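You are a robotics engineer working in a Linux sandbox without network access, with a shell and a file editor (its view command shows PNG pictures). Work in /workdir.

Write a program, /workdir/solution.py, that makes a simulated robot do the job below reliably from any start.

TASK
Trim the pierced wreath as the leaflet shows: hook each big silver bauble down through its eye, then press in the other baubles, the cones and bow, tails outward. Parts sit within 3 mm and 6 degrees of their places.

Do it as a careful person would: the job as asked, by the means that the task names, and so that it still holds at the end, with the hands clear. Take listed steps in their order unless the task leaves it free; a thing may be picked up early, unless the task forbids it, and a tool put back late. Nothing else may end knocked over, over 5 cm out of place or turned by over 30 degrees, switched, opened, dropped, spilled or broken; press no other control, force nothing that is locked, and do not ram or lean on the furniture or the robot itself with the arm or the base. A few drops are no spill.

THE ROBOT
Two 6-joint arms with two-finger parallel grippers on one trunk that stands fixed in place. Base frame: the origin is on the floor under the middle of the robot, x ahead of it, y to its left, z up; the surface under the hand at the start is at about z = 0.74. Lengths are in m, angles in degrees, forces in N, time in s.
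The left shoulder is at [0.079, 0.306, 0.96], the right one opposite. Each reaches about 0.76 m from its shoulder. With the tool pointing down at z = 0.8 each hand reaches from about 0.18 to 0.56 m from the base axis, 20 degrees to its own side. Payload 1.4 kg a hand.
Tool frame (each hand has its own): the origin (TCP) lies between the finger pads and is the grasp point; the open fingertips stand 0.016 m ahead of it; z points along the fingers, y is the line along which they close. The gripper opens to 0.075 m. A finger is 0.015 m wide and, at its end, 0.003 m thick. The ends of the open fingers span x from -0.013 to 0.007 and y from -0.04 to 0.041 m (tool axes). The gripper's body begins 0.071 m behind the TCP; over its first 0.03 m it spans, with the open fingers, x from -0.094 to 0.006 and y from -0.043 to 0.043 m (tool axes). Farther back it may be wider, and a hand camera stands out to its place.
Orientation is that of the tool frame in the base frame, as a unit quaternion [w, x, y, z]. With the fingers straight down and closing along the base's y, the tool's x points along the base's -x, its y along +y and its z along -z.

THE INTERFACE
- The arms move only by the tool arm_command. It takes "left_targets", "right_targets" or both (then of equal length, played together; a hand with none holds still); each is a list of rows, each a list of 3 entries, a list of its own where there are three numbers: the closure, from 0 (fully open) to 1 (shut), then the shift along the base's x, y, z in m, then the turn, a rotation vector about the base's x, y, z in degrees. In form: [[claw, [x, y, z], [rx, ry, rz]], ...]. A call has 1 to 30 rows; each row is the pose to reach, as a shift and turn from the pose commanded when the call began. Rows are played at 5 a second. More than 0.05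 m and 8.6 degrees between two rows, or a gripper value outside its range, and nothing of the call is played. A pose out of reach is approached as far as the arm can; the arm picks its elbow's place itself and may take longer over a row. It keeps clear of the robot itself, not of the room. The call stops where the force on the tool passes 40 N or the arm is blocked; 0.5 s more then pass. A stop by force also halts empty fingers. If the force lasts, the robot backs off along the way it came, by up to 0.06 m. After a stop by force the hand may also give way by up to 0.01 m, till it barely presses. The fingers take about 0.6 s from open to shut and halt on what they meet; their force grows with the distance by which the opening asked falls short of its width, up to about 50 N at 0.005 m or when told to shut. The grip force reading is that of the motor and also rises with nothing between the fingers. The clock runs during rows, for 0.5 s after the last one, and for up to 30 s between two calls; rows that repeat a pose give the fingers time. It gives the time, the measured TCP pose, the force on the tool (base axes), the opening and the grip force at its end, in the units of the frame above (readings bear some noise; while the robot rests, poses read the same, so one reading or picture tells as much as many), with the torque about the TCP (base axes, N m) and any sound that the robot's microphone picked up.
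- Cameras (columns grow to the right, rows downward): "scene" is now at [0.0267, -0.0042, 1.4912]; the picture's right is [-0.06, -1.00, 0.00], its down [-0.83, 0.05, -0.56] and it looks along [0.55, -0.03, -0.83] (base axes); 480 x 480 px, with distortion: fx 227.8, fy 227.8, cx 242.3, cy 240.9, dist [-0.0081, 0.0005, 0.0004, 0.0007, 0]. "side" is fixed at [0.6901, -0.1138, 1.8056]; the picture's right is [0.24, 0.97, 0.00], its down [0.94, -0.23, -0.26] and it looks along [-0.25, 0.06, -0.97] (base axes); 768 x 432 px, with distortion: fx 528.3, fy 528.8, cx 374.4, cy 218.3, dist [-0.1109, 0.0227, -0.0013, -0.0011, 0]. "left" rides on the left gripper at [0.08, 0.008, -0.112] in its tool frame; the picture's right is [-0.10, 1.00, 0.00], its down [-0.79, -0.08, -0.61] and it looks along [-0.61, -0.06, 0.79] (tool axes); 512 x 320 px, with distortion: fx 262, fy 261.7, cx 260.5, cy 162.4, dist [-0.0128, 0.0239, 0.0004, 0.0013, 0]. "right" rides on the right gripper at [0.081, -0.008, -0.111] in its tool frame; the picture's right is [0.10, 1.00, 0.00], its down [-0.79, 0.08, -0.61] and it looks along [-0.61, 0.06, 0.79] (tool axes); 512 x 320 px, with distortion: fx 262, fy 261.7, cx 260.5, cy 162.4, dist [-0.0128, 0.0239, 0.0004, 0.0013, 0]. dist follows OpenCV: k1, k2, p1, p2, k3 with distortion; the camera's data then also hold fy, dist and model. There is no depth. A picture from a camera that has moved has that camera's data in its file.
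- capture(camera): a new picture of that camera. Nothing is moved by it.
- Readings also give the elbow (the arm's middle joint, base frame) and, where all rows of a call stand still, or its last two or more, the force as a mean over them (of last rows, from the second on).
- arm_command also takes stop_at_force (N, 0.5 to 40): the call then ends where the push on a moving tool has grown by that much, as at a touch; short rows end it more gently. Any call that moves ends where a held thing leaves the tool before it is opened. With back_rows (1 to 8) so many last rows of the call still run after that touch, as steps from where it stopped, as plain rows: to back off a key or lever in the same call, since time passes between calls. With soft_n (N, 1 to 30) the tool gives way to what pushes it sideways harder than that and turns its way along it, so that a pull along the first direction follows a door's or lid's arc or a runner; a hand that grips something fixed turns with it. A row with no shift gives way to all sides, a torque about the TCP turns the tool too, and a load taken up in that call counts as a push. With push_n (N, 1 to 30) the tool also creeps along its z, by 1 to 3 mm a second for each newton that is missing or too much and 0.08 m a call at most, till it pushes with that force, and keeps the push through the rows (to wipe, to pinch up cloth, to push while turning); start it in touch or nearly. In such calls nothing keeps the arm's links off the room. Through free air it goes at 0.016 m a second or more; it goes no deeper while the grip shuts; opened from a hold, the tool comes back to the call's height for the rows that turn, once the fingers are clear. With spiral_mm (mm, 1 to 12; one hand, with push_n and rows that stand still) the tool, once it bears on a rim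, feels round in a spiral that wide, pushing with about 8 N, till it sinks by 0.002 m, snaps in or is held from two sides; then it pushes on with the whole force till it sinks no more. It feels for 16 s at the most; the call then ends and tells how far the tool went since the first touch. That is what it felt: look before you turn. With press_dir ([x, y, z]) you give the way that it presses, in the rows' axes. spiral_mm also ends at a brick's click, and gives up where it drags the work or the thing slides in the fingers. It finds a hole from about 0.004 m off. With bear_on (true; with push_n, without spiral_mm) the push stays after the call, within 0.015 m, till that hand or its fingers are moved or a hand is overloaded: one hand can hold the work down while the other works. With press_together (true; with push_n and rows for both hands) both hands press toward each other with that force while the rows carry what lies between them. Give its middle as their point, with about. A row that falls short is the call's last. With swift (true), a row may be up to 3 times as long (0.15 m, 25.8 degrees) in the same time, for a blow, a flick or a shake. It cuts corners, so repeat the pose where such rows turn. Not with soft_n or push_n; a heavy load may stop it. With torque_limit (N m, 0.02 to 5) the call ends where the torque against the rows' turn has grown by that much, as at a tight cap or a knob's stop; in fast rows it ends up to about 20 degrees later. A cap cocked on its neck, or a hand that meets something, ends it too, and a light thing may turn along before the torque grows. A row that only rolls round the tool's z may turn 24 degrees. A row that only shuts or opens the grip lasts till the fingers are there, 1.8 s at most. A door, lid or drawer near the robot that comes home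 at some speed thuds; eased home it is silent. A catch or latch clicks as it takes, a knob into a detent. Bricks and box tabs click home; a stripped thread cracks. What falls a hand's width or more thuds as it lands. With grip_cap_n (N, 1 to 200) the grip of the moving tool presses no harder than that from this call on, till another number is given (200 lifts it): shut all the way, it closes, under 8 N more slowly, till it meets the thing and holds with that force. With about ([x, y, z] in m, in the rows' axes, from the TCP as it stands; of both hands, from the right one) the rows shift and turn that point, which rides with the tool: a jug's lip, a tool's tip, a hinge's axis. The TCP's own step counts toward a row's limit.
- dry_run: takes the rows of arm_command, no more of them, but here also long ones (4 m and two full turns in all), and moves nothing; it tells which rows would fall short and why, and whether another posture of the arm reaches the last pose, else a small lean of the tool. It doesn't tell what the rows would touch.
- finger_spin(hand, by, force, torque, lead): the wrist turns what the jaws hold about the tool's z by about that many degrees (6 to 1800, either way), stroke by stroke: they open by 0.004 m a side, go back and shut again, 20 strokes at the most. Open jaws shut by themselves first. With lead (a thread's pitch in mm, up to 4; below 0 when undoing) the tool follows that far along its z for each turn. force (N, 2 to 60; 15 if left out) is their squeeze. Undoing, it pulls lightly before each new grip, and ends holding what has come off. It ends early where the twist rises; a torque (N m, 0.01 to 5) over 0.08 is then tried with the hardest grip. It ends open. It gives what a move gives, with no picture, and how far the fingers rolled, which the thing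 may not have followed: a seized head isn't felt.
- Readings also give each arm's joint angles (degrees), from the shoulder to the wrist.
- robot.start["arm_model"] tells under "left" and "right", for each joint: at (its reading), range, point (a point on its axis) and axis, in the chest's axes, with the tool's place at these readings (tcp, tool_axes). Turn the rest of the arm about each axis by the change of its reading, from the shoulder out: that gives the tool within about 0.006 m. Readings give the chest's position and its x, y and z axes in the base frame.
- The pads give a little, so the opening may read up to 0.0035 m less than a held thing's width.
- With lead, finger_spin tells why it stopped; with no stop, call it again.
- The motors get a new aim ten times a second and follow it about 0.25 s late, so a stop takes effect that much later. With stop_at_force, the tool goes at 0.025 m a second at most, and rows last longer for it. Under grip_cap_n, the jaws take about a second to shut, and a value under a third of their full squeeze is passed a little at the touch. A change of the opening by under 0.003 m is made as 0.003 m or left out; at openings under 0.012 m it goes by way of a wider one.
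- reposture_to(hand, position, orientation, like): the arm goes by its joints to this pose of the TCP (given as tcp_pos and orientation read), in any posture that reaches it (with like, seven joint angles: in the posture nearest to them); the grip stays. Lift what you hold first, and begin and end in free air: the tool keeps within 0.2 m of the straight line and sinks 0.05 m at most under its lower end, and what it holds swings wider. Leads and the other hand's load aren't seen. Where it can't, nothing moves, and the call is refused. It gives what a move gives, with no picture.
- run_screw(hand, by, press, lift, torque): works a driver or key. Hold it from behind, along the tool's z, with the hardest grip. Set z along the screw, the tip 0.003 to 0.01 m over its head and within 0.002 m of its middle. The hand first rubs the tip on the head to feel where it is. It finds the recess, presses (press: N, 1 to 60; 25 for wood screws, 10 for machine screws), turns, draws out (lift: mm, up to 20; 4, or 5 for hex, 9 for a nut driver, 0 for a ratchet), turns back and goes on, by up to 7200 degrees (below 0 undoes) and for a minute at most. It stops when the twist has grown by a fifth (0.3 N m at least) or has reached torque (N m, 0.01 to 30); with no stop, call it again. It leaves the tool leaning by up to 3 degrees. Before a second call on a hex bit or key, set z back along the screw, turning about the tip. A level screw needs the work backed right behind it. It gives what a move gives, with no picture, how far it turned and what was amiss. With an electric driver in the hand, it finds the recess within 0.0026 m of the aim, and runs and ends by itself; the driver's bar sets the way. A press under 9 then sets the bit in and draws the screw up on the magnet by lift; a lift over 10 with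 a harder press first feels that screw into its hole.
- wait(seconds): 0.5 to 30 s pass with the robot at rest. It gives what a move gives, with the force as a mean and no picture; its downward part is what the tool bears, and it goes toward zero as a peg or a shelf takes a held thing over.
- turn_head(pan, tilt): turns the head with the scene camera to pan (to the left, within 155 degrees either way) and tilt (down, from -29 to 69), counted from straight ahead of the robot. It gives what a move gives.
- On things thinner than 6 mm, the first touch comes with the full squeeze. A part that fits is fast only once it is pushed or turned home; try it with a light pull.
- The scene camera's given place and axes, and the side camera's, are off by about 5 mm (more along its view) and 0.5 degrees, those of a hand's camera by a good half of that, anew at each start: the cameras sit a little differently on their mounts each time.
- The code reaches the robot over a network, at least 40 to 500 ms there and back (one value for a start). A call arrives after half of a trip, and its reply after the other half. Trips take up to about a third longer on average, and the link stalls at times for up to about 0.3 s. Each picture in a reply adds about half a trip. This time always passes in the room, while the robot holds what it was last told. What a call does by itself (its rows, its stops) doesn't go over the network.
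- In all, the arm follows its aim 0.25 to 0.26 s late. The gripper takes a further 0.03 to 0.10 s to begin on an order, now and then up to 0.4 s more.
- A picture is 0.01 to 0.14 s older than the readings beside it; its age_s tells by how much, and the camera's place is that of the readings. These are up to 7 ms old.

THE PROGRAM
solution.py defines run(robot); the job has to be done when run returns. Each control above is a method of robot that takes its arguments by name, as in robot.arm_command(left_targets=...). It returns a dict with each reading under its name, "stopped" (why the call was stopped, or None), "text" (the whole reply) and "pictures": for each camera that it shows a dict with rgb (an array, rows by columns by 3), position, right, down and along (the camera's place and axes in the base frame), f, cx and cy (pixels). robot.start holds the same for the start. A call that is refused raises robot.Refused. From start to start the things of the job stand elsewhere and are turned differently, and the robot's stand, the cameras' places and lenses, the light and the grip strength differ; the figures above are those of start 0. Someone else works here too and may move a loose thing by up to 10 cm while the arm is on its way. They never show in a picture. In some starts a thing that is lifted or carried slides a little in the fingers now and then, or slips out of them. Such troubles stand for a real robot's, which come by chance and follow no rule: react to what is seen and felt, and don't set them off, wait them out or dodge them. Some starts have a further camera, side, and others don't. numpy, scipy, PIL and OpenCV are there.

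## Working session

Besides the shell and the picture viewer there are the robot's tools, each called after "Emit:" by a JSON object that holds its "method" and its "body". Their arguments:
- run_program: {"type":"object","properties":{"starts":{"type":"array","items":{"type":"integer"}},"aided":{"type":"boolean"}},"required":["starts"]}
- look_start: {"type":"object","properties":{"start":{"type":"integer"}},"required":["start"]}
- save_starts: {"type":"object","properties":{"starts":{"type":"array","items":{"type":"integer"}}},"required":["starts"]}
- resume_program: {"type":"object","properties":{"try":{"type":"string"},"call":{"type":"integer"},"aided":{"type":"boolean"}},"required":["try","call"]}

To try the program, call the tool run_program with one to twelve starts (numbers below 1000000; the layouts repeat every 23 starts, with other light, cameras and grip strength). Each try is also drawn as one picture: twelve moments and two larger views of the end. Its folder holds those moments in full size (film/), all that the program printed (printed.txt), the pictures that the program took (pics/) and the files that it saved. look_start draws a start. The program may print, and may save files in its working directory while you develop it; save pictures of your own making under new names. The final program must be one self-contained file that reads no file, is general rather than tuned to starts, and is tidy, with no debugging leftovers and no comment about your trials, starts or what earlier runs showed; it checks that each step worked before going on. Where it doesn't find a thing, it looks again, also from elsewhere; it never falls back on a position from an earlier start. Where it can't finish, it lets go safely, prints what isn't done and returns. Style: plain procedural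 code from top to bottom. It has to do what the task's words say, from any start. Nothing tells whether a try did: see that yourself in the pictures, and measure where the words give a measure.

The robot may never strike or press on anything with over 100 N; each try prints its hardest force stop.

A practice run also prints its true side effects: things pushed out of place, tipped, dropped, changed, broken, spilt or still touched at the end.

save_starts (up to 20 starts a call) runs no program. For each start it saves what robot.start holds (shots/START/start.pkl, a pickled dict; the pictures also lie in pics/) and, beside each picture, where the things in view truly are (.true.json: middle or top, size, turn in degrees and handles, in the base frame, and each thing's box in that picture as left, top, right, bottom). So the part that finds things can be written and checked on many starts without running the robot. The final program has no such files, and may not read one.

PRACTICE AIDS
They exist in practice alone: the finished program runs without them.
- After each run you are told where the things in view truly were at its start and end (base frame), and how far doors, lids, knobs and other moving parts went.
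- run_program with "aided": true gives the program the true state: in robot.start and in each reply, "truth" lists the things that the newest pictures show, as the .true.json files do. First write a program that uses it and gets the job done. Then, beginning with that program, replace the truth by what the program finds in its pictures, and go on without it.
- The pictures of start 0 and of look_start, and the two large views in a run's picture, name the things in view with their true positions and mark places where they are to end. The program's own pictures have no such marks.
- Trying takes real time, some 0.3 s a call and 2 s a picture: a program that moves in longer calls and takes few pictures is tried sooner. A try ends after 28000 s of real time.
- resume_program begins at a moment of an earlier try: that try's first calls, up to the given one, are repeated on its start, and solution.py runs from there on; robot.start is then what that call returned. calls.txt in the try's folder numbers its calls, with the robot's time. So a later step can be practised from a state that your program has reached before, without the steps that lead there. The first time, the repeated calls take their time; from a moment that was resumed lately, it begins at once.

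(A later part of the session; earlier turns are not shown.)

```bash
cd /workdir && cat src/a_base.py
```

```text
"""Trim the pierced wreath as the leaflet shows.

The arms are first calibrated against the wreath's own hole pattern. Every part is then found
by fitting its shape to the edges in the hand cameras' pictures, carried to its place (set down
and taken anew on the way where one grip cannot do it), pressed home and checked.
Lengths are in metres, angles in radians and poses are 4x4 matrices in the base frame.
"""
import itertools
from collections import Counter
from functools import cache, partial
from types import SimpleNamespace as Record

import cv2
import numpy as np
from scipy.spatial import ConvexHull
from scipy.spatial.transform import Rotation

MM, DEG = 0.001, np.pi / 180
UP = np.array([0.0, 0.0, 1.0])
TABLE = 0.74
random = np.random.default_rng(0)
world = Record(robot=None, arms={}, wreath=None, boxes={}, parts=[], heard="", current=None,
               floor=TABLE + 0.08, wreath_sure=False, boards_sure=False, steps=Counter())


class Trouble(Exception):
    """A step did not work out and has to be planned anew."""


class WreathLost(Trouble):
    """The wreath has to be found anew."""


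# ---------------------------------------------------------------- poses

def pose(position=(0, 0, 0), rotation=np.eye(3)):
    position, rotation = np.asarray(position, float), np.asarray(rotation, float)
    T = np.zeros(np.broadcast_shapes(position.shape[:-1], rotation.shape[:-2]) + (4, 4))
    T[..., :3, :3], T[..., :3, 3], T[..., 3, 3] = rotation, position, 1
    return T


def turn(axis, angle):
    """A turn about the x, y or z axis (0, 1, 2)."""
    i, j = (axis + 1) % 3, (axis + 2) % 3
    T = np.zeros(np.shape(angle) + (4, 4)) + np.eye(4)
    T[..., i, i] = T[..., j, j] = np.cos(angle)
    T[..., j, i], T[..., i, j] = np.sin(angle), -np.sin(angle)
    return T


def rotation(vector):
    vector = np.array(vector, float)
    return Rotation.from_rotvec(vector.reshape(-1, 3)).as_matrix().reshape(vector.shape + (3,))


def inverse(T):
    R = np.swapaxes(T[..., :3, :3], -1, -2)
    return pose(-(R @ T[..., :3, 3:])[..., 0], R)


def nudged(T, step):
    """T shifted by step[:3] and turned about its own origin by step[3:], in the outer axes."""
    step = np.asarray(step, float)
    return pose(T[..., :3, 3] + step[..., :3], rotation(step[..., 3:]) @ T[..., :3, :3])


def difference(A, B):
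    """The step that nudges B to A."""
    R = A[..., :3, :3] @ np.swapaxes(B[..., :3, :3], -1, -2)
    spin = Rotation.from_matrix(R.reshape(-1, 3, 3)).as_rotvec().reshape(R.shape[:-1])
    return np.concatenate([A[..., :3, 3] - B[..., :3, 3], spin], -1)


def shifted(T, shift):
    return pose(shift) @ T


def carry(T, points):
    return points @ np.swapaxes(T[..., :3, :3], -1, -2) + T[..., None, :3, 3]


def dot(a, b):
    return (a * b).sum(-1)


def norm(v):
    return np.sqrt(dot(v, v))


def unit(v):
    return v / (norm(v)[..., None] + 1e-12)


def heading(v):
    return np.arctan2(v[..., 1], v[..., 0])


def any_angles(count):
    return random.uniform(-np.pi, np.pi, count)


def downward(count, slant):
    """Random orientations whose z axes point down within an angle."""
    lean = np.arccos(random.uniform(np.cos(slant), 1, count))
    return turn(2, any_angles(count)) @ turn(1, np.pi - lean) @ turn(2, any_angles(count))


def polar(radius, angle, z=0.0):
    return np.stack(np.broadcast_arrays(radius * np.cos(angle), radius * np.sin(angle), z), -1)


# ---------------------------------------------------------------- the arms' geometry

LINKS = pose([[0, 0, 0], [0.02, 0, 0], [0, 0, 0.264], [0.245, 0, 0.06], [0, 0, -0.074], [0, 0, 0]])
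AXES = (2, 1, 1, 1, 0, 2)
ZEROS = np.array([0, 0, -90, -90, 0, 0]) * DEG
FLANGE = turn(1, np.pi) @ pose([0.044, 0, 0.1663])
LIMITS = np.array([[-130, -80, 29, -87, -87, -117], [130, 115, 172, 87, 87, 117]]) * DEG
MASSES = np.array([0, 1.47, 0.98, 0.47, 0.4, 0.75])
MASS_CENTRES = np.array([[0, 0, 0], [0, 0, 0.13], [0.125, 0, 0.05], [0, 0, -0.055], [0, 0, 0], [-0.02, 0, -0.07]])
STIFFNESS = np.array([80, 80, 80, 10, 10, 10.0])
MOUNTS = {"left": pose([0.0801, 0.0077, -0.111], rotation(np.array([-28.5, -31.47, 91.7]) * DEG)),
          "right": pose([0.0801, -0.0077, -0.1114], rotation(np.array([-30.6, -27.75, 81.1]) * DEG))}
OPENING = 0.075
BACKLASH, UNLOADED = 0.14 * DEG, np.array([1, 0, 0, 0, 1, 1], bool)

# What the readings miss: joint zeros, sag under load, backlash, the arm's foot, the camera's mount.
ERROR_MEAN = np.r_[np.zeros(6), np.full(3, 0.3 * DEG), -0.2 * DEG, np.full(5, -0.07 * DEG), np.zeros(4), -0.7 * DEG,
                   np.zeros(7)]
ERROR_SPREAD = np.r_[np.array([1, 1, 1, 3, 3, 3]) * DEG, np.full(3, 0.2 * DEG), np.full(6, 0.07 * DEG),
                     np.array([6, 5, 4]) * MM, np.array([0.4, 0.5, 0.01]) * DEG, np.full(3, 2 * MM),
                     np.full(3, 0.3 * DEG)]


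def chain(arm, q):
    """The frames of the six links."""
    T, frames = pose(arm.shoulder), []
    for j in range(6):
        T = T @ LINKS[j] @ turn(AXES[j], q[..., j] + ZEROS[j])
        frames.append(T)
    return np.stack(frames, -3)


def forward(arm, q):
    return chain(arm, q)[..., 5, :, :] @ FLANGE


def backward(arm, T):
    """The joint angles of a tool pose, NaN where it is out of reach."""
    T = T @ inverse(FLANGE)
    wrist = T[..., :3, 3] - arm.shoulder
    swing = heading(wrist)
    M = turn(2, -swing) @ T
    pitch = np.arctan2(M[..., 0, 2], M[..., 2, 2])
    out = norm(wrist[..., :2]) - 0.02 + 0.074 * np.sin(pitch)
    up = wrist[..., 2] + 0.074 * np.cos(pitch)
    upper, fore = 0.264, np.hypot(0.245, 0.06)
    cosine = (out ** 2 + up ** 2 - upper ** 2 - fore ** 2) / (2 * upper * fore)
    bend = np.arccos(np.where(np.abs(cosine) < 1, cosine, np.nan))
    shoulder = np.arctan2(out, up) - np.arctan2(fore * np.sin(bend), upper + fore * cosine)
    elbow = bend + np.arctan2(0.06, 0.245)
    return np.stack([swing, shoulder, elbow, pitch + np.pi - shoulder - elbow,
                     np.arcsin(np.clip(-M[..., 1, 2], -1, 1)), np.arctan2(M[..., 1, 0], M[..., 1, 1])], -1)


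def joint_axes(frames):
    return np.stack([frames[..., j, :3, AXES[j]] for j in range(6)], -2)


def jacobian(arm, q, point):
    frames = chain(arm, q)
    axes = joint_axes(frames)
    columns = np.concatenate([np.cross(axes, point[..., None, :] - frames[..., :3, 3]), axes], -1)
    return np.swapaxes(columns, -1, -2)


def weight_torque(arm, q):
    frames = chain(arm, q)
    centres = carry(frames, MASS_CENTRES[:, None])[..., 0, :]
    moment = np.cumsum((MASSES[:, None] * centres)[..., ::-1, :], -2)[..., ::-1, :]
    moment = moment - np.cumsum(MASSES[::-1])[::-1, None] * frames[..., :3, 3]
    return (np.cross(moment, -9.81 * UP) * joint_axes(frames)).sum(-1)


def joint_error(arm, q, lean, errors):
    sag = np.zeros(np.broadcast_shapes(q.shape, errors.shape[:-1] + (6,)))
    sag[..., 1:4] = errors[..., 6:9] * weight_torque(arm, q)[..., 1:4] / [6, 5, 1]
    return errors[..., :6] + sag + errors[..., 9:15] * lean


def foot_error(arm, errors):
    step = errors[..., 15:21] + errors[..., 3:4] * [0.22, 0, 0, 0, 0, 0]
    return nudged(pose(arm.shoulder), step) @ pose(-arm.shoulder)


def true_tool(arm, q, lean=0.0, errors=None):
    """Where the tool truly is at the joint readings q; lean is the side on which the backlash lies."""
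    errors = arm.errors if errors is None else errors
    return foot_error(arm, errors) @ forward(arm, q + joint_error(arm, q, lean, errors))


def mount(arm, errors=None):
    return nudged(MOUNTS[arm.name], (arm.errors if errors is None else errors)[..., 21:])


def joints_for(arm, T, lean=0.0):
    """The joint readings at which the tool truly is at T."""
    q = backward(arm, inverse(foot_error(arm, arm.errors)) @ T)
    return q - joint_error(arm, q, lean, arm.errors)


def joint_room(q, limits=LIMITS):
    """The least distance to a joint's limit; negative where q cannot be reached."""
    return np.nan_to_num(np.minimum(q - limits[0], limits[1] - q).min(-1), nan=-1.0)


# ---------------------------------------------------------------- keeping clear of things

FINGER_Z = np.array([-60, -51, -48, -42, -31, -20, -10, -2, 4, 9, 13, 16]) * MM
FINGER_FRONT = np.array([-96, -96, -80, -65, -50, -40, -30, -22.5, -17, -12.5, -9.5, -7]) * MM
FINGER_THICKNESS = np.array([23, 23, 21, 19, 14.5, 10.5, 7, 5.3, 4.3, 3.6, 3, 2.6]) * MM
FINGER_BACK = 7.5 * MM
FINGER_POINTS = np.array([[x, y, z, max(0, -z) / 15]
                          for z, front, thickness in zip(FINGER_Z, FINGER_FRONT, FINGER_THICKNESS)
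                          for x in np.linspace(front, FINGER_BACK, 4 if z > 0 else 6) for y in (0, thickness)])
BODY_POINTS = np.array([[x, y, -70, 15] for x in np.linspace(-87, -3, 6) for y in np.linspace(-33, 33, 5)]
                       + [[-44, 0, z, 36] for z in (-110, -140, -170)] + [[x, 0, -125, 12] for x in (5, 25, 45, 65)]
                       + [[86, y, -120, 20] for y in (-8, 8)]) * MM
LINK_POINTS = [(2, [0, 0, 0], 0.055), (2, [0.07, 0, 0.055], 0.05), (2, [0.16, 0, 0.06], 0.045),
               (3, [0, 0, 0], 0.05), (3, [0.035, 0, -0.074], 0.04), (3, [0.065, 0, -0.074], 0.04)]
TRUNK = (pose([0.05, 0, 0.835]), np.array([0.127, 0.44, 0.03]))
BODY = [TRUNK, (pose([-0.03, 0, 1.2]), np.array([0.09, 0.09, 0.4])),
        *((pose([0.06, side, 0.94]), np.array([0.055, 0.055, 0.09])) for side in (0.3, -0.3))]
WREATH_TOP = 0.7692


def hand_spheres(gap):
    """The gripper at an opening as spheres (x, y, z, radius) in the tool frame."""
    shut = np.vstack([FINGER_POINTS, FINGER_POINTS * [1, -1, 1, 1], BODY_POINTS])
    sides = np.repeat([0.5, -0.5, 0], [len(FINGER_POINTS), len(FINGER_POINTS), len(BODY_POINTS)])
    return shut + np.multiply.outer(gap, sides[:, None] * [0, 1, 0, 0])


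def placed(T, spheres):
    centres = carry(T, spheres[..., :3])
    return np.concatenate([centres, np.broadcast_to(spheres[..., 3:], centres.shape[:-1] + (1,))], -1)


def link_spheres(arm, q):
    frames = chain(arm, q)
    return np.concatenate([placed(frames[..., j, :, :], np.array([[*centre, radius]])) for j, centre, radius in LINK_POINTS], -2)


def arm_spheres(arm, q, gap, load=None):
    hand = hand_spheres(gap) if load is None else np.vstack([hand_spheres(gap), load])
    return np.concatenate([link_spheres(arm, q), placed(true_tool(arm, q), hand)], -2)


def part_spheres(but=None):
    """The spheres of each part that is not in a hand."""
    return [placed(part.pose, part.shape.spheres) for part in world.parts if part is not but and not part.holder]


def distance_to_spheres(points, spheres):
    distances = [np.zeros(0)]
    for first in range(0, len(points), 4000):
        some = points[first:first + 4000]
        squares = (some ** 2).sum(1)[:, None] + (spheres[:, :3] ** 2).sum(1) - 2 * some @ spheres[:, :3].T
        distances.append((np.sqrt(np.abs(squares)) - spheres[:, 3]).min(1))
    return np.concatenate(distances)


def distance_to_box(points, box):
    outside = np.abs((points - box[0][:3, 3]) @ box[0][:3, :3]) - box[1]
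    return norm(np.maximum(outside, 0)) + np.minimum(outside.max(-1), 0)


def distance_to_wreath(points):
    radius = norm(points[..., :2] - world.wreath[:2, 3])
    side, above = np.abs(radius - 0.115) - 0.039, points[..., 2] - WREATH_TOP + 0.013
    return np.hypot(np.maximum(side, 0), np.maximum(above, 0)) - 0.013


def distance_to_room(points, parts, far=0.03):
    """How far points are from the fixed things, the wreath and the spheres of the given parts, up to far."""
    distance, columns = np.full(len(points), far), np.ascontiguousarray(points.T)
    things = [(T[:3, 3], np.abs(T[:3, :3]) @ half, partial(distance_to_box, box=(T, half)))
              for T, half in (*BODY, *world.boxes.values())]
    things += [(spheres[0, :3], (np.abs(spheres[:, :3] - spheres[0, :3]) + spheres[:, 3:]).max(0),
                partial(distance_to_spheres, spheres=spheres)) for spheres in parts]
    if world.wreath is not None:
        things.append((world.wreath[:3, 3], np.array([0.17, 0.17, 0.001]) + UP * 0.015, distance_to_wreath))
    for centre, half, measure in things:
        near = np.flatnonzero(np.abs(columns[1] - centre[1]) < half[1] + far)
        for axis in (2, 0):
            near = near[np.abs(columns[axis, near] - centre[axis]) < half[axis] + far]
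        if len(near):
            distance[near] = np.minimum(distance[near], measure(points[near]))
    return distance


def distance_to_arm(points, arm):
    body = arm_spheres(arm, arm.q, arm.gap, load_spheres(arm))
    return distance_to_spheres(points, body[(body[:, 3] > 0.005) | (np.arange(len(body)) % 5 == 0)] + [0, 0, 0, 0.025])


def margins(spheres, arm):
    """How far each set of an arm's spheres keeps from the floor set for it, and from the room and the other arm."""
    points = spheres[..., :3].reshape(-1, 3)
    around = np.minimum(distance_to_room(points, part_spheres(), 0.1), distance_to_arm(points, other_arm(arm)))
    return (np.reshape([points[:, 2] - world.floor, around], (2,) + spheres.shape[:-1]) - spheres[..., 3]).min(-1)


def load_spheres(arm):
    held = [placed(part.in_hand, part.shape.spheres) for part in world.parts if part.holder is arm]
    return held[0] if held else None


def room_at(arm, q):
    return margins(arm_spheres(arm, q, arm.gap, load_spheres(arm)), arm)


# ---------------------------------------------------------------- moving

def take_readings(reply):
    """Joint angles from the joint and tool readings together, which is finer than either."""
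    for arm in world.arms.values():
        side = np.sign(arm.shoulder[1])
        read = np.array(reply[arm.name + "_joint angles"]) * DEG
        q = np.array([-side * read[0], read[1], read[3], read[4], side * (read[5] - np.pi / 2), side * read[6]])
        w, x, y, z = reply[arm.name + "_orientation"]
        tool = pose(reply[arm.name + "_tcp_pos"], Rotation.from_quat([x, y, z, w]).as_matrix())
        weights = np.repeat([1 / (0.1 * MM), 1 / (0.05 * DEG)], 3)
        A = np.vstack([jacobian(arm, q, tool[:3, 3]) * weights[:, None], np.eye(6) / (0.04 * DEG)])
        misfit = np.r_[difference(tool, forward(arm, q)) * weights, np.zeros(6)]
        q = q + np.linalg.lstsq(A, misfit, rcond=None)[0]
        if arm.q is None:
            arm.q = arm.aim = q
        pushed = (arm.aim - q - arm.lag_bias) / (friction_lag(arm, q, 1) - arm.lag_bias)
        arm.q, arm.lean = q, np.clip(np.where(UNLOADED, arm.lean + (q - arm.q) / BACKLASH, pushed), -1, 1)
        arm.gap, arm.grip_force = reply[arm.name + "_finger_gap"], reply[arm.name + "_grasp_force"]
        arm.force = np.array(reply[arm.name + "_wrist_force"])
    world.heard += " " + str(reply.get("heard", ""))


def friction_lag(arm, q, way):
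    """How far the aim has to lead each joint for it to slide in the given way (+1 or -1)."""
    load = np.abs(weight_torque(arm, q))
    band = ([0.2, 0.55, 0.35, 0.45, 0.6, 0.6] + load * [0, 0.1, 0.1, 0.25, 0.2, 0]) * DEG
    return arm.lag_bias + way * band * arm.lag_scale


def tool_of(arm):
    return true_tool(arm, arm.q, arm.lean)


def anchor():
    """After a call that was cut short, command each arm to be where it is, so that its aim is known again."""
    take_readings(reply := world.robot.wait(seconds=0.5))
    for arm in world.arms.values():
        arm.aim, arm.adrift = arm.q.copy(), True
    for name, arm in world.arms.items():
        try:
            take_readings(world.robot.reposture_to(hand=name, position=reply[name + "_tcp_pos"],
                                                   orientation=reply[name + "_orientation"], like=reply[name + "_joint angles"]))
            arm.adrift = False
        except world.robot.Refused as refusal:
            print(refusal)


def play(arm, aims, **options):
    """Send joint aims as rows."""
    aims = np.clip(aims, np.minimum(LIMITS[0] - 2 * DEG, arm.aim), np.maximum(LIMITS[1] + 2 * DEG, arm.aim))
    for first in range(0, len(aims), 30):
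        steps = difference(forward(arm, aims[first:first + 30]), forward(arm, arm.aim))
        rows = [[arm.claw, step[:3].tolist(), (step[3:] / DEG).tolist()] for step in steps]
        try:
            reply = world.robot.arm_command(**{arm.name + "_targets": rows}, **options)
        except world.robot.Refused as refusal:
            raise Trouble(f"the {arm.name} arm refused a move: {refusal}") from refusal
        arm.aim = aims[first:first + 30][-1]
        take_readings(reply)
        short = [key for key in reply if "out of reach" in key]
        if reply["stopped"] or short:
            anchor()
            raise Trouble(f"the {arm.name} arm stopped: {reply['stopped'] or reply[short[0]]}")


def ramp(arm, start, end, pace=1.0):
    """Evenly spaced joint angles from start to end, each within a row's reach of the one before."""
    steps = np.diff(forward(arm, np.linspace(start, end, 9)), axis=0)
    length = max(norm(steps[:, :3, 3]).max() / 0.04, norm(steps[:, :3, :3].reshape(-1, 9)).max() / (10 * DEG))
    return list(np.linspace(start, end, int(8 * length / pace) + 2)[1:])


def follow(arm, waypoints):
    """Pass through joint waypoints, leading each joint by its friction."""
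    aims, q = [arm.aim], arm.q
    for goal in waypoints:
        way = np.sign(goal - q) * (np.abs(goal - q) > 0.1 * DEG)
        aims += ramp(arm, aims[-1], goal + friction_lag(arm, goal, way))
        arm.way, slid, q = way, np.abs(goal - q) > 2 * DEG, goal
    play(arm, aims[1:] + aims[-1:] * 2)
    for _ in range(2):
        if (np.abs(arm.aim - arm.q - arm.lag_bias) > friction_lag(arm, arm.q, 1.3) - arm.lag_bias + 0.3 * DEG).any():
            play(arm, aims[-1:] * 2)
    arm.lean, arm.leads = np.where(slid & UNLOADED, arm.way, arm.lean), np.zeros((3, 6))
    miss = np.clip(arm.aim - arm.q - friction_lag(arm, arm.q, arm.way), -0.5 * DEG, 0.5 * DEG) * slid
    arm.lag_bias = arm.lag_bias + 0.1 * miss * ~UNLOADED
    arm.lag_scale = np.clip(arm.lag_scale + 0.1 * miss * arm.way / DEG, 0.5, 1.8)


def joint_distance(a, b):
    return norm((b - a) * [1.5, 1.5, 1, 0.6, 0.6, 0.4])


def detours(arm, goal):
    """Joint angles over and behind the two ends of a move, through which it may lead."""
    nodes = []
    for q in (arm.q, goal, (arm.q + goal) / 2):
        tool = true_tool(arm, q)
        nodes += [joints_for(arm, shifted(tool, rise * way)) for rise in (0.05, 0.11) for way in (UP, -tool[:3, 2])]
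        nodes += [q - [0, lift * DEG, 0, 0, 0, 0] for lift in (12, 30)]
        nodes.append(np.r_[q[0], arm.park[1:4], 0, q[5]])
    return [tuple(q) for q in nodes if joint_room(q) > 0]


def explore(start, goal, is_free):
    """Grow trees of random free moves from both ends till they meet; gives the path, or None."""
    trees = [{start: [start]}, {goal: [goal]}]
    for attempt in range(700):
        own, other = trees if attempt % 2 else trees[::-1]
        target = random.uniform(*LIMITS)
        near = min(own, key=partial(joint_distance, target))
        new = tuple(near + (target - near) * min(1, random.uniform(0.1, 0.7) / joint_distance(target, near)))
        if is_free(near, new):
            own[new] = own[near] + [new]
            if is_free(new, across := min(other, key=partial(joint_distance, np.array(new)))):
                path = own[new] + other[across][::-1]
                return path[::-1] if path[0] == goal else path
    return None


def route(arm, goal):
    """Waypoints on which the arm and what it holds keep clear of everything."""
    if joint_room(goal) < 0:
        raise Trouble(f"the {arm.name} arm does not reach")
    start, end = tuple(arm.q), tuple(goal)
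    at_ends = np.minimum(room_at(arm, np.array([start, end])), 0.015)[..., None]
    slopes = 0.03 + 2 * np.maximum(-at_ends, 0)

    @cache
    def is_free(a, b):
        path = np.linspace(a, b, int(joint_distance(np.array(a), b) / (1.5 * DEG)) + 3)
        wanted = (at_ends + slopes * np.array([joint_distance(arm.q, path), joint_distance(goal, path)])).min(1)
        wanted = np.minimum(wanted, 0.025) - 0.002
        return all((room_at(arm, path[some]) > wanted[:, some]).all() for some in (slice(3, None, 8), slice(None)))

    if is_free(start, end):
        return [goal]
    paths = [(start, *via, end) for count in (1, 2) for via in itertools.permutations(detours(arm, goal), count)]
    paths.sort(key=lambda path: (joint_distance(np.array(path[1:]), path[:-1]) + 0.05).sum())
    path = next((path for path in paths if all(map(is_free, path, path[1:]))), None) or explore(start, end, is_free)
    if not path:
        raise Trouble(f"no free way for the {arm.name} arm")
    waypoints = [start]
    while waypoints[-1] != end:
        waypoints.append(next(node for node in path[::-1] if is_free(waypoints[-1], node)))
    return np.array(waypoints[1:])


def travel(arm, goal):
    follow(arm, route(arm, goal))
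    if arm.adrift:
        anchor()
        follow(arm, [goal])


def set_fingers(arm, gap, **options):
    arm.claw = float(np.clip(1 - gap / OPENING, 0, 1))
    play(arm, [arm.aim] * 4, **options)


def other_arm(arm):
    return world.arms["left" if arm.name == "right" else "right"]


def is_parked(arm):
    return np.abs(arm.q - arm.park).max() < 5 * DEG


def park(arm):
    if not is_parked(arm):
        travel(arm, arm.park)


def make_way(arm, goal):
    """Park the other arm if it is near the way of this one."""
    spheres = arm_spheres(arm, np.linspace(arm.q, goal, 8), arm.gap).reshape(-1, 4)
    if (distance_to_arm(spheres[:, :3], other_arm(arm)) - spheres[:, 3]).min() < 0.02:
        park(other_arm(arm))


def start_arms():
    for name, side in (("left", 1), ("right", -1)):
        world.arms[name] = Record(name=name, shoulder=np.array([0.06, 0.3 * side, 0.96]), errors=ERROR_MEAN.copy(),
                                  park=np.array([55 * side, -12, 100, 75, 0, 0]) * DEG, claw=0.0, q=None, adrift=False,
                                  way=np.zeros(6), lean=np.zeros(6), leads=np.zeros((3, 6)),
                                  lag_bias=np.zeros(6), lag_scale=np.ones(6), gains=np.ones(3, np.float32))
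    take_readings(world.robot.start)
    for arm in world.arms.values():
        make_view(world.robot.start["pictures"][arm.name], arm)
```

```bash
cd /workdir && grep -n "^def " src/e_fit.py src/b_wreath.py | cut -c1-150; sed -n '/^def spring/,/^def merit_of/p' src/e_fit.py | head -90; cat dv.py; cat t80.py t79.py
```

```text
src/e_fit.py:9:def between(value, low, high):
src/e_fit.py:13:def cue(view, name):
src/e_fit.py:37:def unhidden(eye, points, parts=()):
src/e_fit.py:44:def outline(shape, view, T):
src/e_fit.py:68:def edge_merits(shape, view, pixels, normals, pieces, reach):
src/e_fit.py:86:def find_edges(part, view, T, reach):
src/e_fit.py:101:def plain_behind(eyes, points):
src/e_fit.py:109:def evidence(shape, edges):
src/e_fit.py:120:def merit_of(shape, fit, first_piece=0):
src/e_fit.py:126:def proof_of(shape, fit):
src/e_fit.py:131:def edge_misses(edges, T):
src/e_fit.py:135:def fit_part(part, views, T, stiffness, reaches=(8, 5, 3, 2, 2), prior=None):
src/e_fit.py:163:def probe_merit(shape, views, T):
src/e_fit.py:181:def likely_poses(shape, views, centre, spread):
src/e_fit.py:199:def votes(shape, views, centres):
src/e_fit.py:216:def grid(low, high, cell):
src/e_fit.py:220:def spring(shift, angle):
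src/e_fit.py:224:def edge_field(view):
src/e_fit.py:234:def rim_votes(shape, views, centres):
src/e_fit.py:244:def search_part(part, views, centre, hints=()):
src/e_fit.py:260:def buried(shape, T):
src/e_fit.py:269:def laid_flat(hook, views, T):
src/e_fit.py:277:def fit_any_way(part, views, centre, hints):
src/b_wreath.py:5:def project(view, points, T=None):
src/b_wreath.py:18:def rays(view, pixels):
src/b_wreath.py:24:def sample(image, pixels):
src/b_wreath.py:36:def gripper_pieces(gap):
src/b_wreath.py:44:def blot(view, pieces, grow):
src/b_wreath.py:51:def make_view(picture, arm=None):
src/b_wreath.py:70:def look(arm=None):
src/b_wreath.py:76:def in_sight(eye, points, spheres):
src/b_wreath.py:86:def seen(view, points, T=None):
src/b_wreath.py:90:def table_map(view, T, low, high, cell):
src/b_wreath.py:97:def standpoints(arm, target, near, far, slant=60 * DEG):
src/b_wreath.py:108:def safe_ones(arm, q, merit, count, room=0.015):
src/b_wreath.py:118:def look_from_best(arm, q, merit, room=0.015):
src/b_wreath.py:141:def greenness(rgb):
src/b_wreath.py:145:def ball_rims(eye, centres, radius):
src/b_wreath.py:154:def wreath_outline(eye):
src/b_wreath.py:179:def edge_profiles(image, pixels, normals, reach):
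src/b_wreath.py:189:def strongest(slide, strength, merit):
src/b_wreath.py:202:def fit_wreath(view, camera, reaches, spread):
src/b_wreath.py:237:def centre_on_green(view, camera, span):
src/b_wreath.py:252:def spins_of_holes(view, camera, span):
src/b_wreath.py:272:def search_wreath(view, span):
src/b_wreath.py:281:def levelled(T, height):
src/b_wreath.py:285:def glance_at_wreath():
src/b_wreath.py:301:def is_on_wreath(T):
src/b_wreath.py:305:def register(view):
src/b_wreath.py:324:def predicted_cameras(arm, q, lean, unknowns, wreath):
src/b_wreath.py:330:def solve_errors(views, wreath):
src/b_wreath.py:358:def sensitivity(arm, q):
src/b_wreath.py:366:def sight_wreath(arm, covariance, rough):
src/b_wreath.py:384:def surprise(view, covariance):
src/b_wreath.py:390:def look_at_wreath(arm, near=0.3, far=0.42):
src/b_wreath.py:398:def find_wreath_again():
src/b_wreath.py:418:def balance_colours(arm, views):
src/b_wreath.py:427:def calibrate():
def spring(shift, angle):
    return np.diag(np.r_[np.ones(3) * shift, np.ones(3) * angle] ** -2.0)


def edge_field(view):
    """The direction of the edges in a picture, as the cosine and sine of twice their normal's angle."""
    if "edges" not in view.cues:
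        image = cv2.GaussianBlur(np.log(view.rgb), (0, 0), 0.8)
        dx, dy = (cv2.Sobel(image, -1, *order, scale=0.125) for order in ((1, 0), (0, 1)))
        xx, yy, xy = (cv2.GaussianBlur(product.mean(2), (0, 0), 0.7) for product in (dx * dx, dy * dy, dx * dy))
        view.cues["edges"] = np.dstack([xx - yy, 2 * xy]) * (view.free / (xx + yy + 0.012 ** 2))[..., None]
    return view.cues["edges"]


def rim_votes(shape, views, centres):
    """How well the rim of a ball shows around each of a set of centres."""
    total = np.zeros(len(centres))
    for view in views:
        pixels = project(view, ball_rims(view.pose[:3, 3], centres, shape.radius))
        x, y = unit(np.roll(pixels, 1, 1) - np.roll(pixels, -1, 1)).transpose(2, 0, 1)
        total += (sample(edge_field(view), pixels) * np.dstack([y * y - x * x, -2 * x * y])).sum(-1).mean(1)
    return total / len(views)


def search_part(part, views, centre, hints=()):
    """The best fit of a part that lies near a centre, turned any way; the poses hints are given some credit."""
    shape = part.shape
    if shape.kind == "silver":
        centres = np.vstack([grid(np.r_[centre[:2] - 0.034, z], np.r_[centre[:2] + 0.034, z + MM], 1.5 * MM)
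                             for z in (TABLE + shape.radius, DIMPLE_HEIGHT)])
        centre = centres[(rim_votes(shape, views, centres) + 0.3 * votes(shape, views, centres)).argmax()]
    else:
        centres = grid(centre - 0.024, centre + 0.024, 0.004)
        centre = centres[votes(shape, views, centres).argmax()]
        if shape.radius:
            centres = grid(centre - 0.012, centre + 0.012, 1.5 * MM)
            centre = centres[rim_votes(shape, views, centres).argmax()]
    return fit_any_way(part, views, centre, hints)


def buried(shape, T):
    """How many of a shape's spheres lie deep in the table, or inside the wreath but in none of its holes."""
    local = carry(inverse(world.wreath) @ T, shape.spheres[:, :3])
    bores, angles = np.array([(BORES[kind], angle * DEG) for kind, angle in PLACES]).T
    in_hole = (norm((local[:, None] - polar(HOLE_CIRCLE, angles))[..., :2]) < bores + 3 * MM).any(1)
    in_wreath = (local[:, 2] < -3 * MM) & (np.abs(norm(local[:, :2]) - HOLE_CIRCLE) < 0.022) & ~in_hole
    return (in_wreath | (local[:, 2] - shape.spheres[:, 3] < TABLE - WREATH_TOP - 4 * MM)).sum()


def laid_flat(hook, views, T):
    """The fit of a hook that lies flat on the table or a board, and looks much as it does at the pose T."""
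    sight = T[:3, 3] - np.mean([view.pose[:3, 3] for view in views], 0)
    rise = support(T[None, :3, 3])[0][0] + 3.95 * MM - T[2, 3]
    T = nudged(T, np.r_[sight * rise / sight[2], np.cross(T[:3, 1] * np.sign(T[2, 1]), UP)])
    return fit_part(hook, views, T, spring([5 * MM, 5 * MM, 0.5 * MM], [DEG, DEG, 0.1]), (5, 3, 2, 2))


def fit_any_way(part, views, centre, hints):
    shape, loose = part.shape, partial(fit_part, part, views, stiffness=spring(0.005, 0.2), reaches=(5, 3, 2))
    starts = likely_poses(shape, views, centre, 0 if shape.radius else shape.core / 4)
    favoured = [fit_part(part, views, T, spring(0.003, 0.05), (5, 3, 2, 2)) for T in hints]
    fits = [loose(T) for T in [pose(centre, T[:3, :3]) for T in hints] + list(starts)]
    if shape.kind == "silver":
        level = pose(centre) @ turn(2, np.arange(72) * 5 * DEG)
        merits = probe_merit(shape, views, level)
        peaks = [i for i in np.argsort(-merits) if merits[i] == np.roll(merits, 2 - i)[:5].max()]
        favoured += [loose(T, stiffness=spring(0.005, [2 * DEG, 2 * DEG, 0.1])) for T in level[peaks[:4]]]
    if shape.kind == "hook":
        fits += [loose(pose(centre) @ turn(2, spin * DEG) @ lie) for spin in (0, 30, 60) for lie in (turn(0, 90 * DEG), np.eye(4))]
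        bead = max(fits, key=lambda fit: fit.met[0] - 0.4 * fit.expected[0]).pose
        fits += [loose(bead @ turn(1, quarter * DEG) @ turn(2, flip * DEG)) for quarter in (0, 90, 180, 270) for flip in (0, 180)]
        if abs((best := max(fits + favoured, key=partial(merit_of, shape)).pose)[2, 1]) > 0.8:
            favoured.append(laid_flat(part, views, best))
    credits = [7] * len(hints) + [4] * (len(favoured) - len(hints)) + [0] * len(fits)
    fits = favoured + fits
    return fits[np.argmax([merit_of(shape, fit) - 7 * buried(shape, fit.pose) + credit for fit, credit in zip(fits, credits)])]
# helpers for the physical tests
import sys,time,pickle; sys.path.insert(0,'/workdir')
import core as C, rec
from core import *
np.set_printoptions(precision=2,suppress=True,linewidth=200)
KIND={'big eyed bauble':'silver','beaded wreath hook':'hook','capless red bauble':'red','capless gold bauble':'gold','stemmed pine cone':'cone','velvet bow':'bow'}
N=dict(silver=3,hook=3,red=3,gold=3,cone=2,bow=1)
def setup():
    start_arms()
    for a in world.arms.values(): park(a)
    find_leaflet(glance_at_wreath())
    for k in range(3):
        try: V=calibrate(); break
        except Trouble as t:
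            print(t)
            for a in world.arms.values(): park(a)
    S=[look()]
    for a in world.arms.values():
        s=survey(a); S+=s; park(a); find_board(a.name,S[0],s)
    world.floor=TABLE; V=S[1:]
    for k in N:
        c,m=likely_centres(SHAPES[k],V); F=[]
        for p,x in list(zip(c,m))[:N[k]+4]:
            part=new_part(k,pose(p)); W=best_views(V,p)
            if W: f=search_part(part,W,p); part.pose=f.pose; F.append((share_met(f)+x*.5,part))
        got=[]
        for x,p in sorted(F,key=lambda r:-r[0]):
            if len(got)<N[k] and all(norm(p.pose[:3,3]-o.pose[:3,3])>.02 for o in got): got.append(p); print(k,p.pose[:3,3]*1e3,'%.2f'%x)
        world.parts+=got
    take_readings(world.robot.wait(seconds=.5))
    rec.checkpoint(C,'ck.pkl',S); print('calls',world.robot.n)
def resume(robot,d,name='ck.pkl'):
    x=rec.restore(C,f'/workdir/runs/{d}/{name}')
    for a in world.arms.values(): a.adrift=getattr(a,"adrift",False); a.lean=getattr(a,'lean',np.zeros(6)); a.leads=getattr(a,'leads',np.zeros((3,6))); a.lag_bias=a.lag_bias*~UNLOADED
    for p in world.parts:
        for k,x in vars(new_part(p.kind,p.pose)).items(): vars(p).setdefault(k,x)
    take_readings(robot.start); return x
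def tr(kind,p):
    T=[t for t in world.robot.truth or [] if KIND.get(t['name'])==kind]
    if not T: return None
    t=min(T,key=lambda t:norm(np.array(t['centre'])-p)); return t['centre'],round(t['yaw'],1),t['tilt']
def inspect(part,arms,n=3):
    part.views=[]
    for k in range(n): look_closely(part,arms)
    f=search_part(part,part.views,part.pose[:3,3]); part.pose=f.pose
    print('seen',part.kind,part.pose[:3,3]*1e3,'z',part.pose[:3,2],'x',part.pose[:3,0],f.met,f.expected,tr(part.kind,part.pose[:3,3]))
def nearest(kind,p): return min((x for x in world.parts if x.kind==kind),key=lambda x:norm(x.pose[:2,3]-p[:2]))
def show(arm,t=''):
    print(t,'tool',tool_of(arm)[:3,3]*1e3,'F',arm.force,'lag',(arm.aim-arm.q)/DEG,'gap %.1f'%(arm.gap*1e3),arm.grip_force,world.heard.replace('None','').split()); world.heard=''
def compare():
    """lists the parts against the truth of the newest scene picture"""
    T=world.robot.capture(camera='scene').get('truth') or []
    world.truth0=T; out=[]
    for t in T:
        k=KIND.get(t['name'])
        if k:
            d=[norm(p.pose[:3,3]-t['centre']) for p in world.parts if p.kind==k]
            if not d or min(d)>.022: out.append(('MISSED',k,t['centre']))
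    say('parts',len(world.parts),'seen',len(T)-1,out)
def surroundings():
    lean=turn(1,LEAFLET_LEAN-np.pi/2)@pose([LEAFLET_SIZE[0],0,0]); foot=world.boxes['leaflet'][0]@inverse(lean@pose([0,0,-.06]))
    for name,(low,high) in SURROUNDINGS.items(): world.boxes[name]=(pose(foot[:3,3]+np.add(low,high)/2),np.subtract(high,low)/2)
def auto_resume(robot):
    """finds the checkpoint that belongs to the moment resumed; False at a fresh start"""
    import os,glob,re
    world.robot=rec.Rec(robot); t=robot.start['clock']
    if t<5: return False
    s=int(re.search(r'start(\d+)',os.getcwd()).group(1)); best=[]
    for f in glob.glob(f'/workdir/runs/*_start{s}/ck*.pkl'):
        d=os.path.dirname(f); m=re.search(r'ck_(\d+)',f)
        if not os.path.exists(d+'/calls.txt'): continue
        L=open(d+'/calls.txt').read().splitlines(); n=int(m.group(1)) if m else len(L)
        if n<=len(L): best.append((abs(float(L[n-1].split()[1])-t),f))
    dt,f=min(best); say('resumed',f,dt); resume(robot,f.split('/')[-2],f.split('/')[-1])
    if f.endswith('/ck.pkl'): world.boxes.update(pickle.load(open('/workdir/v/boards.pkl','rb'))[s%23])
    if 'wall' not in world.boxes: surroundings()
    return True
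def one_thread():
    import ctypes,glob,os
    for f in glob.glob(os.path.dirname(np.__file__)+'.libs/*openblas*'):
        L=ctypes.CDLL(f)
        for n in ('scipy_openblas_set_num_threads64_','openblas_set_num_threads64_','openblas_set_num_threads'):
            if hasattr(L,n): getattr(L,n)(1)
    cv2.setNumThreads(1)
one_thread()

def verdict(T):
    """truth list -> per place: offset in mm (radial, tangential, up), tilt, yaw"""
    W=[t for t in T if t['name']=='pierced wreath'][0]; keep=world.wreath
    world.wreath=pose([*W['centre'][:2],WREATH_TOP])@turn(2,W['yaw']*DEG); out=[]; bad=[]
    for place,(kind,ang) in enumerate(PLACES):
        c={'silver':carry(turn(1,114*DEG),np.array([[0,0,9.3]]))[0],'hook':[0,0,-15.7],'red':[0,0,-5.3],'gold':[0,0,-5.3],'cone':[0,0,-5],'bow':[7.4,0,-10.3]}[kind]
        e=carry(goals(place)[0],np.array([c])*MM)[0]; L=[t for t in T if KIND.get(t['name'])==kind]
        if not L: bad.append((place,kind,'unseen')); continue
        t=min(L,key=lambda t:norm(t['centre']-e)); o=(t['centre']-e)@(world.wreath@turn(2,ang*DEG))[:3,:3]*1e3
        yaw=(t['yaw']-heading(goals(place)[0][:3,0])/DEG+180)%360-180
        out.append((place,kind,np.round(o).tolist(),t['tilt'],round(yaw)))
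        if norm(o)>2.9 or abs(t['tilt']-114*(kind=='silver'))>4 or kind in('silver','bow') and abs((yaw-90+180)%360-180)>4: bad.append(out[-1])
    world.wreath=keep; return out,bad
def skip_set_up(robot):
    import os,glob,re
    s=int(re.search(r'start(\d+)',os.getcwd()).group(1))
    F=sorted(glob.glob(f'/workdir/runs/037_start{s}/ck_*.pkl'),key=lambda f:int(re.search(r'ck_(\d+)',f).group(1)))[:1]+glob.glob(f'/workdir/runs/031_start{s}/ck.pkl')+glob.glob(f'/workdir/runs/030_start{s}/ck.pkl')
    if not F: return False
    f=F[0]; rec.restore(C,f); world.robot.n=0
    if f.endswith('/ck.pkl'): world.boxes.update(pickle.load(open('/workdir/v/boards.pkl','rb'))[s%23])
    if 'wall' not in world.boxes: surroundings()
    for a in world.arms.values(): a.q=None; a.claw=0.0; a.adrift=False; a.way=np.zeros(6); a.lean=np.zeros(6); a.leads=np.zeros((3,6)); a.lag_bias=a.lag_bias*~UNLOADED
    for p in world.parts:
        for k,x in vars(new_part(p.kind,p.pose)).items(): vars(p).setdefault(k,x)
    take_readings(robot.start); world.floor=TABLE+.06
    for a in world.arms.values(): park(a)
    world.floor=TABLE; return True
def dev_run(robot,limit=3300,skip=True,job=None):
    import traceback
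    try:
        fresh=not auto_resume(robot); world.robot.limit=limit; world.robot.clock=robot.start['clock']
        if fresh and not (skip and skip_set_up(robot)): set_up(); dev_checkpoint()
        (job or do_job)()
    except Trouble as t: say('TROUBLE',t)
    except rec.TimeUp: say('TIME UP')
    except Exception: say(traceback.format_exc()[-1200:]); C.print(traceback.format_exc())
    finish()
    T=world.robot.capture(camera='scene').get('truth')
    say('t %.0f'%world.robot.clock,'unfilled',[p for p in range(15) if not part_at(p)],'steps',[world.steps[p] for p in range(15)])
    if T:
        out,bad=verdict(T); C.print('VERDICT',out); say('bad',[b for b in bad if part_at(b[0])])
from t18 import *
face=np.array([[x,3.95,z] for x in np.linspace(-5,5,6) for z in np.linspace(-5,5,6)])*MM
for lo,hi in ((-1,2),(2,5)):
    G,W,_=pinches(at(3000,[lo,0,1],(0,0),[hi,0,1]),0.0079,(1.5,4))
    cover=(distance_to_fingers(carry(inverse(G),face),0.0079)<0.01*MM).mean(1)
    tilt=np.degrees(np.arctan2(-G[:,0,2],-G[:,2,2]))
    for t in range(-90,90,20):
        m=(tilt>t)&(tilt<t+20); say(lo,hi,'lean to +x',t+10,np.percentile(cover[m],[5,50,95]))
import sys,glob,re,json,numpy as np
import core as C, rec
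from core import *
ims=[]; keep={}
for d in sorted(glob.glob('runs/046_start*')+glob.glob('runs/050_start*'),key=lambda d:int(d.split('start')[1])):
    F=sorted(glob.glob(d+'/ck_*.pkl'),key=lambda f:int(re.search(r'ck_(\d+)',f).group(1)))
    rec.restore(C,F[0]); w=C.world
    f=sorted(glob.glob(d+'/pics/*_scene.png'),key=lambda f:int(f.split('/')[-1].split('_')[0]))
    f=[x for x in f if '000_' not in x][1]
    j=json.load(open(f[:-4]+'.json')) if glob.glob(f[:-4]+'.json') else json.load(open(d+'/pics/000_scene.json'))
    j['rgb']=cv2.imread(f)[...,::-1]
    v=make_view(j)
    o=w.wreath[:3,3]; X,Y=np.meshgrid(np.arange(.5,0,-.002),np.arange(-.15,-.72,-.002),indexing='ij')
    P=np.dstack([X+o[0],Y+o[1],0*X+TABLE]); im=np.clip(sample(v.rgb,project(v,P)),0,255).astype(np.uint8)[...,::-1].copy()
    px=lambda p:(int((-.15-p[1]+o[1])/.002),int((.5-p[0]+o[0])/.002))
    for n,(T,h) in w.boxes.items():
        c=carry(T,np.array(list(itertools.product((-1,1),repeat=3)))*h); cv2.polylines(im,[cv2.convexHull(np.array([px(p) for p in c]))],True,(0,255,255),1)
    cv2.putText(im,d.split('start')[1],(3,14),0,.5,(0,255,255),1); ims.append(im)
cv2.imwrite('v/a.png',np.vstack([np.hstack(ims[i:i+6]) for i in range(0,24,6)]))
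```

```bash
cd /workdir && sed -n '/^def fit_part/,/^def probe_merit/p' src/e_fit.py; sed -n '/^def table_map/,/^def greenness/p' src/b_wreath.py;  sed -n '/^def glance_at_wreath/,/^def predicted_cameras/p' src/b_wreath.py; python3 t79.py
```

```text
def fit_part(part, views, T, stiffness, reaches=(8, 5, 3, 2, 2), prior=None):
    """Refine a part's pose on its outline in the views, in each of which it may be shifted or swollen a little."""
    prior, count = T if prior is None else prior, len(part.shape.materials)
    for reach in reaches:
        matches = [edges for view in views if (edges := find_edges(part, view, T, reach))]
        slips = np.zeros((len(matches), 3))
        for _ in range(3):
            normal, gradient, couplings = stiffness.copy(), stiffness @ difference(T, prior), []
            for edges, slip in zip(matches, slips):
                misses = edge_misses(edges, nudged(T, SMALL_STEPS))
                J = np.c_[(misses[1:] - misses[0]).T / 1e-5, edges.normals, edges.pieces < len(part.shape.solids)]
                edges.miss = misses[0] + J[:, 6:] @ slip
                weighted = J.T * edges.trust / (1 + (2.5 * edges.miss / reach) ** 2)
                H, g = weighted @ J, weighted @ misses[0]
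                own = np.linalg.inv(H[6:, 6:] + np.diag((VIEW_NOISE * [edges.view.slack, edges.view.slack, 1]) ** -2))
                normal += H[:6, :6] - H[:6, 6:] @ own @ H[6:, :6]
                gradient += g[:6] - H[:6, 6:] @ own @ g[6:]
                couplings.append((own, H[6:, :6], g[6:]))
            step = -np.linalg.solve(normal, gradient)
            T, slips = nudged(T, step), [-own @ (g + H @ step) for own, H, g in couplings]
    met, expected = np.zeros((2, count))
    for edges in matches:
        edges.met = (edges.trust > 0.2) & (np.abs(edges.miss) < 1.2)
        met += np.bincount(edges.pieces, edges.met, count)
        expected += np.bincount(edges.pieces, minlength=count)
    return Record(pose=T, covariance=np.linalg.inv(normal), met=met, expected=expected, matches=matches, slips=slips)


def probe_merit(shape, views, T):
def table_map(view, T, low, high, cell):
    """The picture laid flat on the xy-plane of the frame T, and where it shows that plane."""
    x, y = np.meshgrid(np.arange(low[0], high[0], cell), np.arange(low[1], high[1], cell), indexing="ij")
    pixels = project(view, carry(T, np.stack([x, y, 0 * x], -1)))
    return sample(view.rgb, pixels), sample(view.free, pixels) > 0.99


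def standpoints(arm, target, near, far, slant=60 * DEG):
    """Joint angles and camera poses from which the target shows above the fingers."""
    count = 4000
    sight = downward(count, slant)
    cameras = sight @ turn(0, -random.uniform(13, 23, count) * DEG) @ turn(1, random.uniform(-22, 22, count) * DEG)
    cameras[:, :3, 3] = target - sight[:, :3, 2] * random.uniform(near, far, count)[:, None]
    q = joints_for(arm, cameras @ inverse(mount(arm)))
    reached = joint_room(q) > 4 * DEG
    return q[reached], cameras[reached]


def safe_ones(arm, q, merit, count, room=0.015):
    """The indices of about count of the best joint angles at which the arm has room."""
    order, found = np.argsort(-merit), []
    for first in range(0, len(q), 40):
        if len(found) < count * (1 - first / 800) or not found:
            batch = order[first:first + 40]
            found += list(batch[room_at(arm, q[batch]).min(0) > room])
    return np.array(found, int)


def look_from_best(arm, q, merit, room=0.015):
    """Go to the best of the given joint angles that is safe, and take a picture."""
    merit = merit - 0.15 * joint_distance(arm.q, q)
    for i in safe_ones(arm, q, merit, 8, room)[:8]:
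        try:
            travel(arm, q[i])
            return look(arm)
        except Trouble as trouble:
            print(trouble)
    raise Trouble(f"the {arm.name} arm has no place to look from")


# ---------------------------------------------------------------- the wreath

# The leaflet's plan: each place's kind and its angle on the circle of holes, the bow at the bottom.
PLACES = [("silver", -28.48), ("silver", -151.51), ("silver", 82.46), ("hook", -9.3), ("hook", -170.84),
          ("hook", 101.79), ("red", 54.95), ("red", -56), ("red", -124), ("gold", 12.43), ("gold", 167.5),
          ("gold", 123.54), ("cone", 33.58), ("cone", 145.46), ("bow", -90)]
HOLE_CIRCLE, OUTER_RIM, INNER_RIM, RIM_ROUNDING, CHAMFER = 0.112, 0.1369, 0.0869, 0.0026, 0.0017
WREATH_COLOUR = np.array([170, 181, 123])
BORES = {"silver": 0.0178, "red": 0.0056, "gold": 0.0056, "cone": 0.0022, "bow": 0.0022, "hook": 0.0015}


def greenness(rgb):
def glance_at_wreath():
    """Find the wreath roughly in the head camera's picture."""
    if world.wreath is None:
        world.wreath = pose([0.45, 0, WREATH_TOP])
    for pan, tilt in ((0, 60), (15, 52), (-15, 66)):
        take_readings(world.robot.turn_head(pan=pan, tilt=tilt))
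        view = look()
        camera = centre_on_green(view, inverse(world.wreath) @ view.pose, 0.3)
        T = levelled(view.pose @ inverse(camera), WREATH_TOP)
        colours, _ = table_map(view, T, (-0.15, -0.15), (0.15, 0.15), 0.005)
        if (greenness(colours) > 0.08).mean() > 0.22:
            world.wreath = T
            return view
    raise Trouble("the wreath is not to be seen")


def is_on_wreath(T):
    return abs(norm(T[:2, 3] - world.wreath[:2, 3]) - HOLE_CIRCLE) < 0.025 and T[2, 3] > WREATH_TOP


def register(view):
    """Set a view's pose right by the wreath, if it shows enough of that; gives the correction that this takes."""
    fit = fit_wreath(view, inverse(world.wreath) @ view.pose, (5, 3, 2, 2), (0.4 * MM, 0.06 * DEG))
    correction = world.wreath @ fit.camera @ inverse(view.pose)
    print("  register", view.arm.name, fit.shares, fit.counts, difference(inverse(correction) @ world.wreath, world.wreath) * np.repeat([1e3, 1 / DEG], 3))  #D
    if ((fit.shares < [0.4, 0.22]) & (fit.counts > 50)).any() and not world.wreath_sure:
        raise WreathLost("the wreath is not where it was")
    view.registered = (fit.shares > [0.55, 0.38]).all()
    view.slack = 1 if view.registered else 3
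    view.pose = world.wreath @ fit.camera if view.registered else view.pose
    return correction if view.registered else np.eye(4)


# ---------------------------------------------------------------- calibration

WREATH_SPREAD = np.array([0.05, 0.05, 0.0003, 0.0005, 0.0005, 0.2])
READING_NOISE = np.repeat([0.35 * MM, 0.06 * DEG], 3)


def predicted_cameras(arm, q, lean, unknowns, wreath):
```

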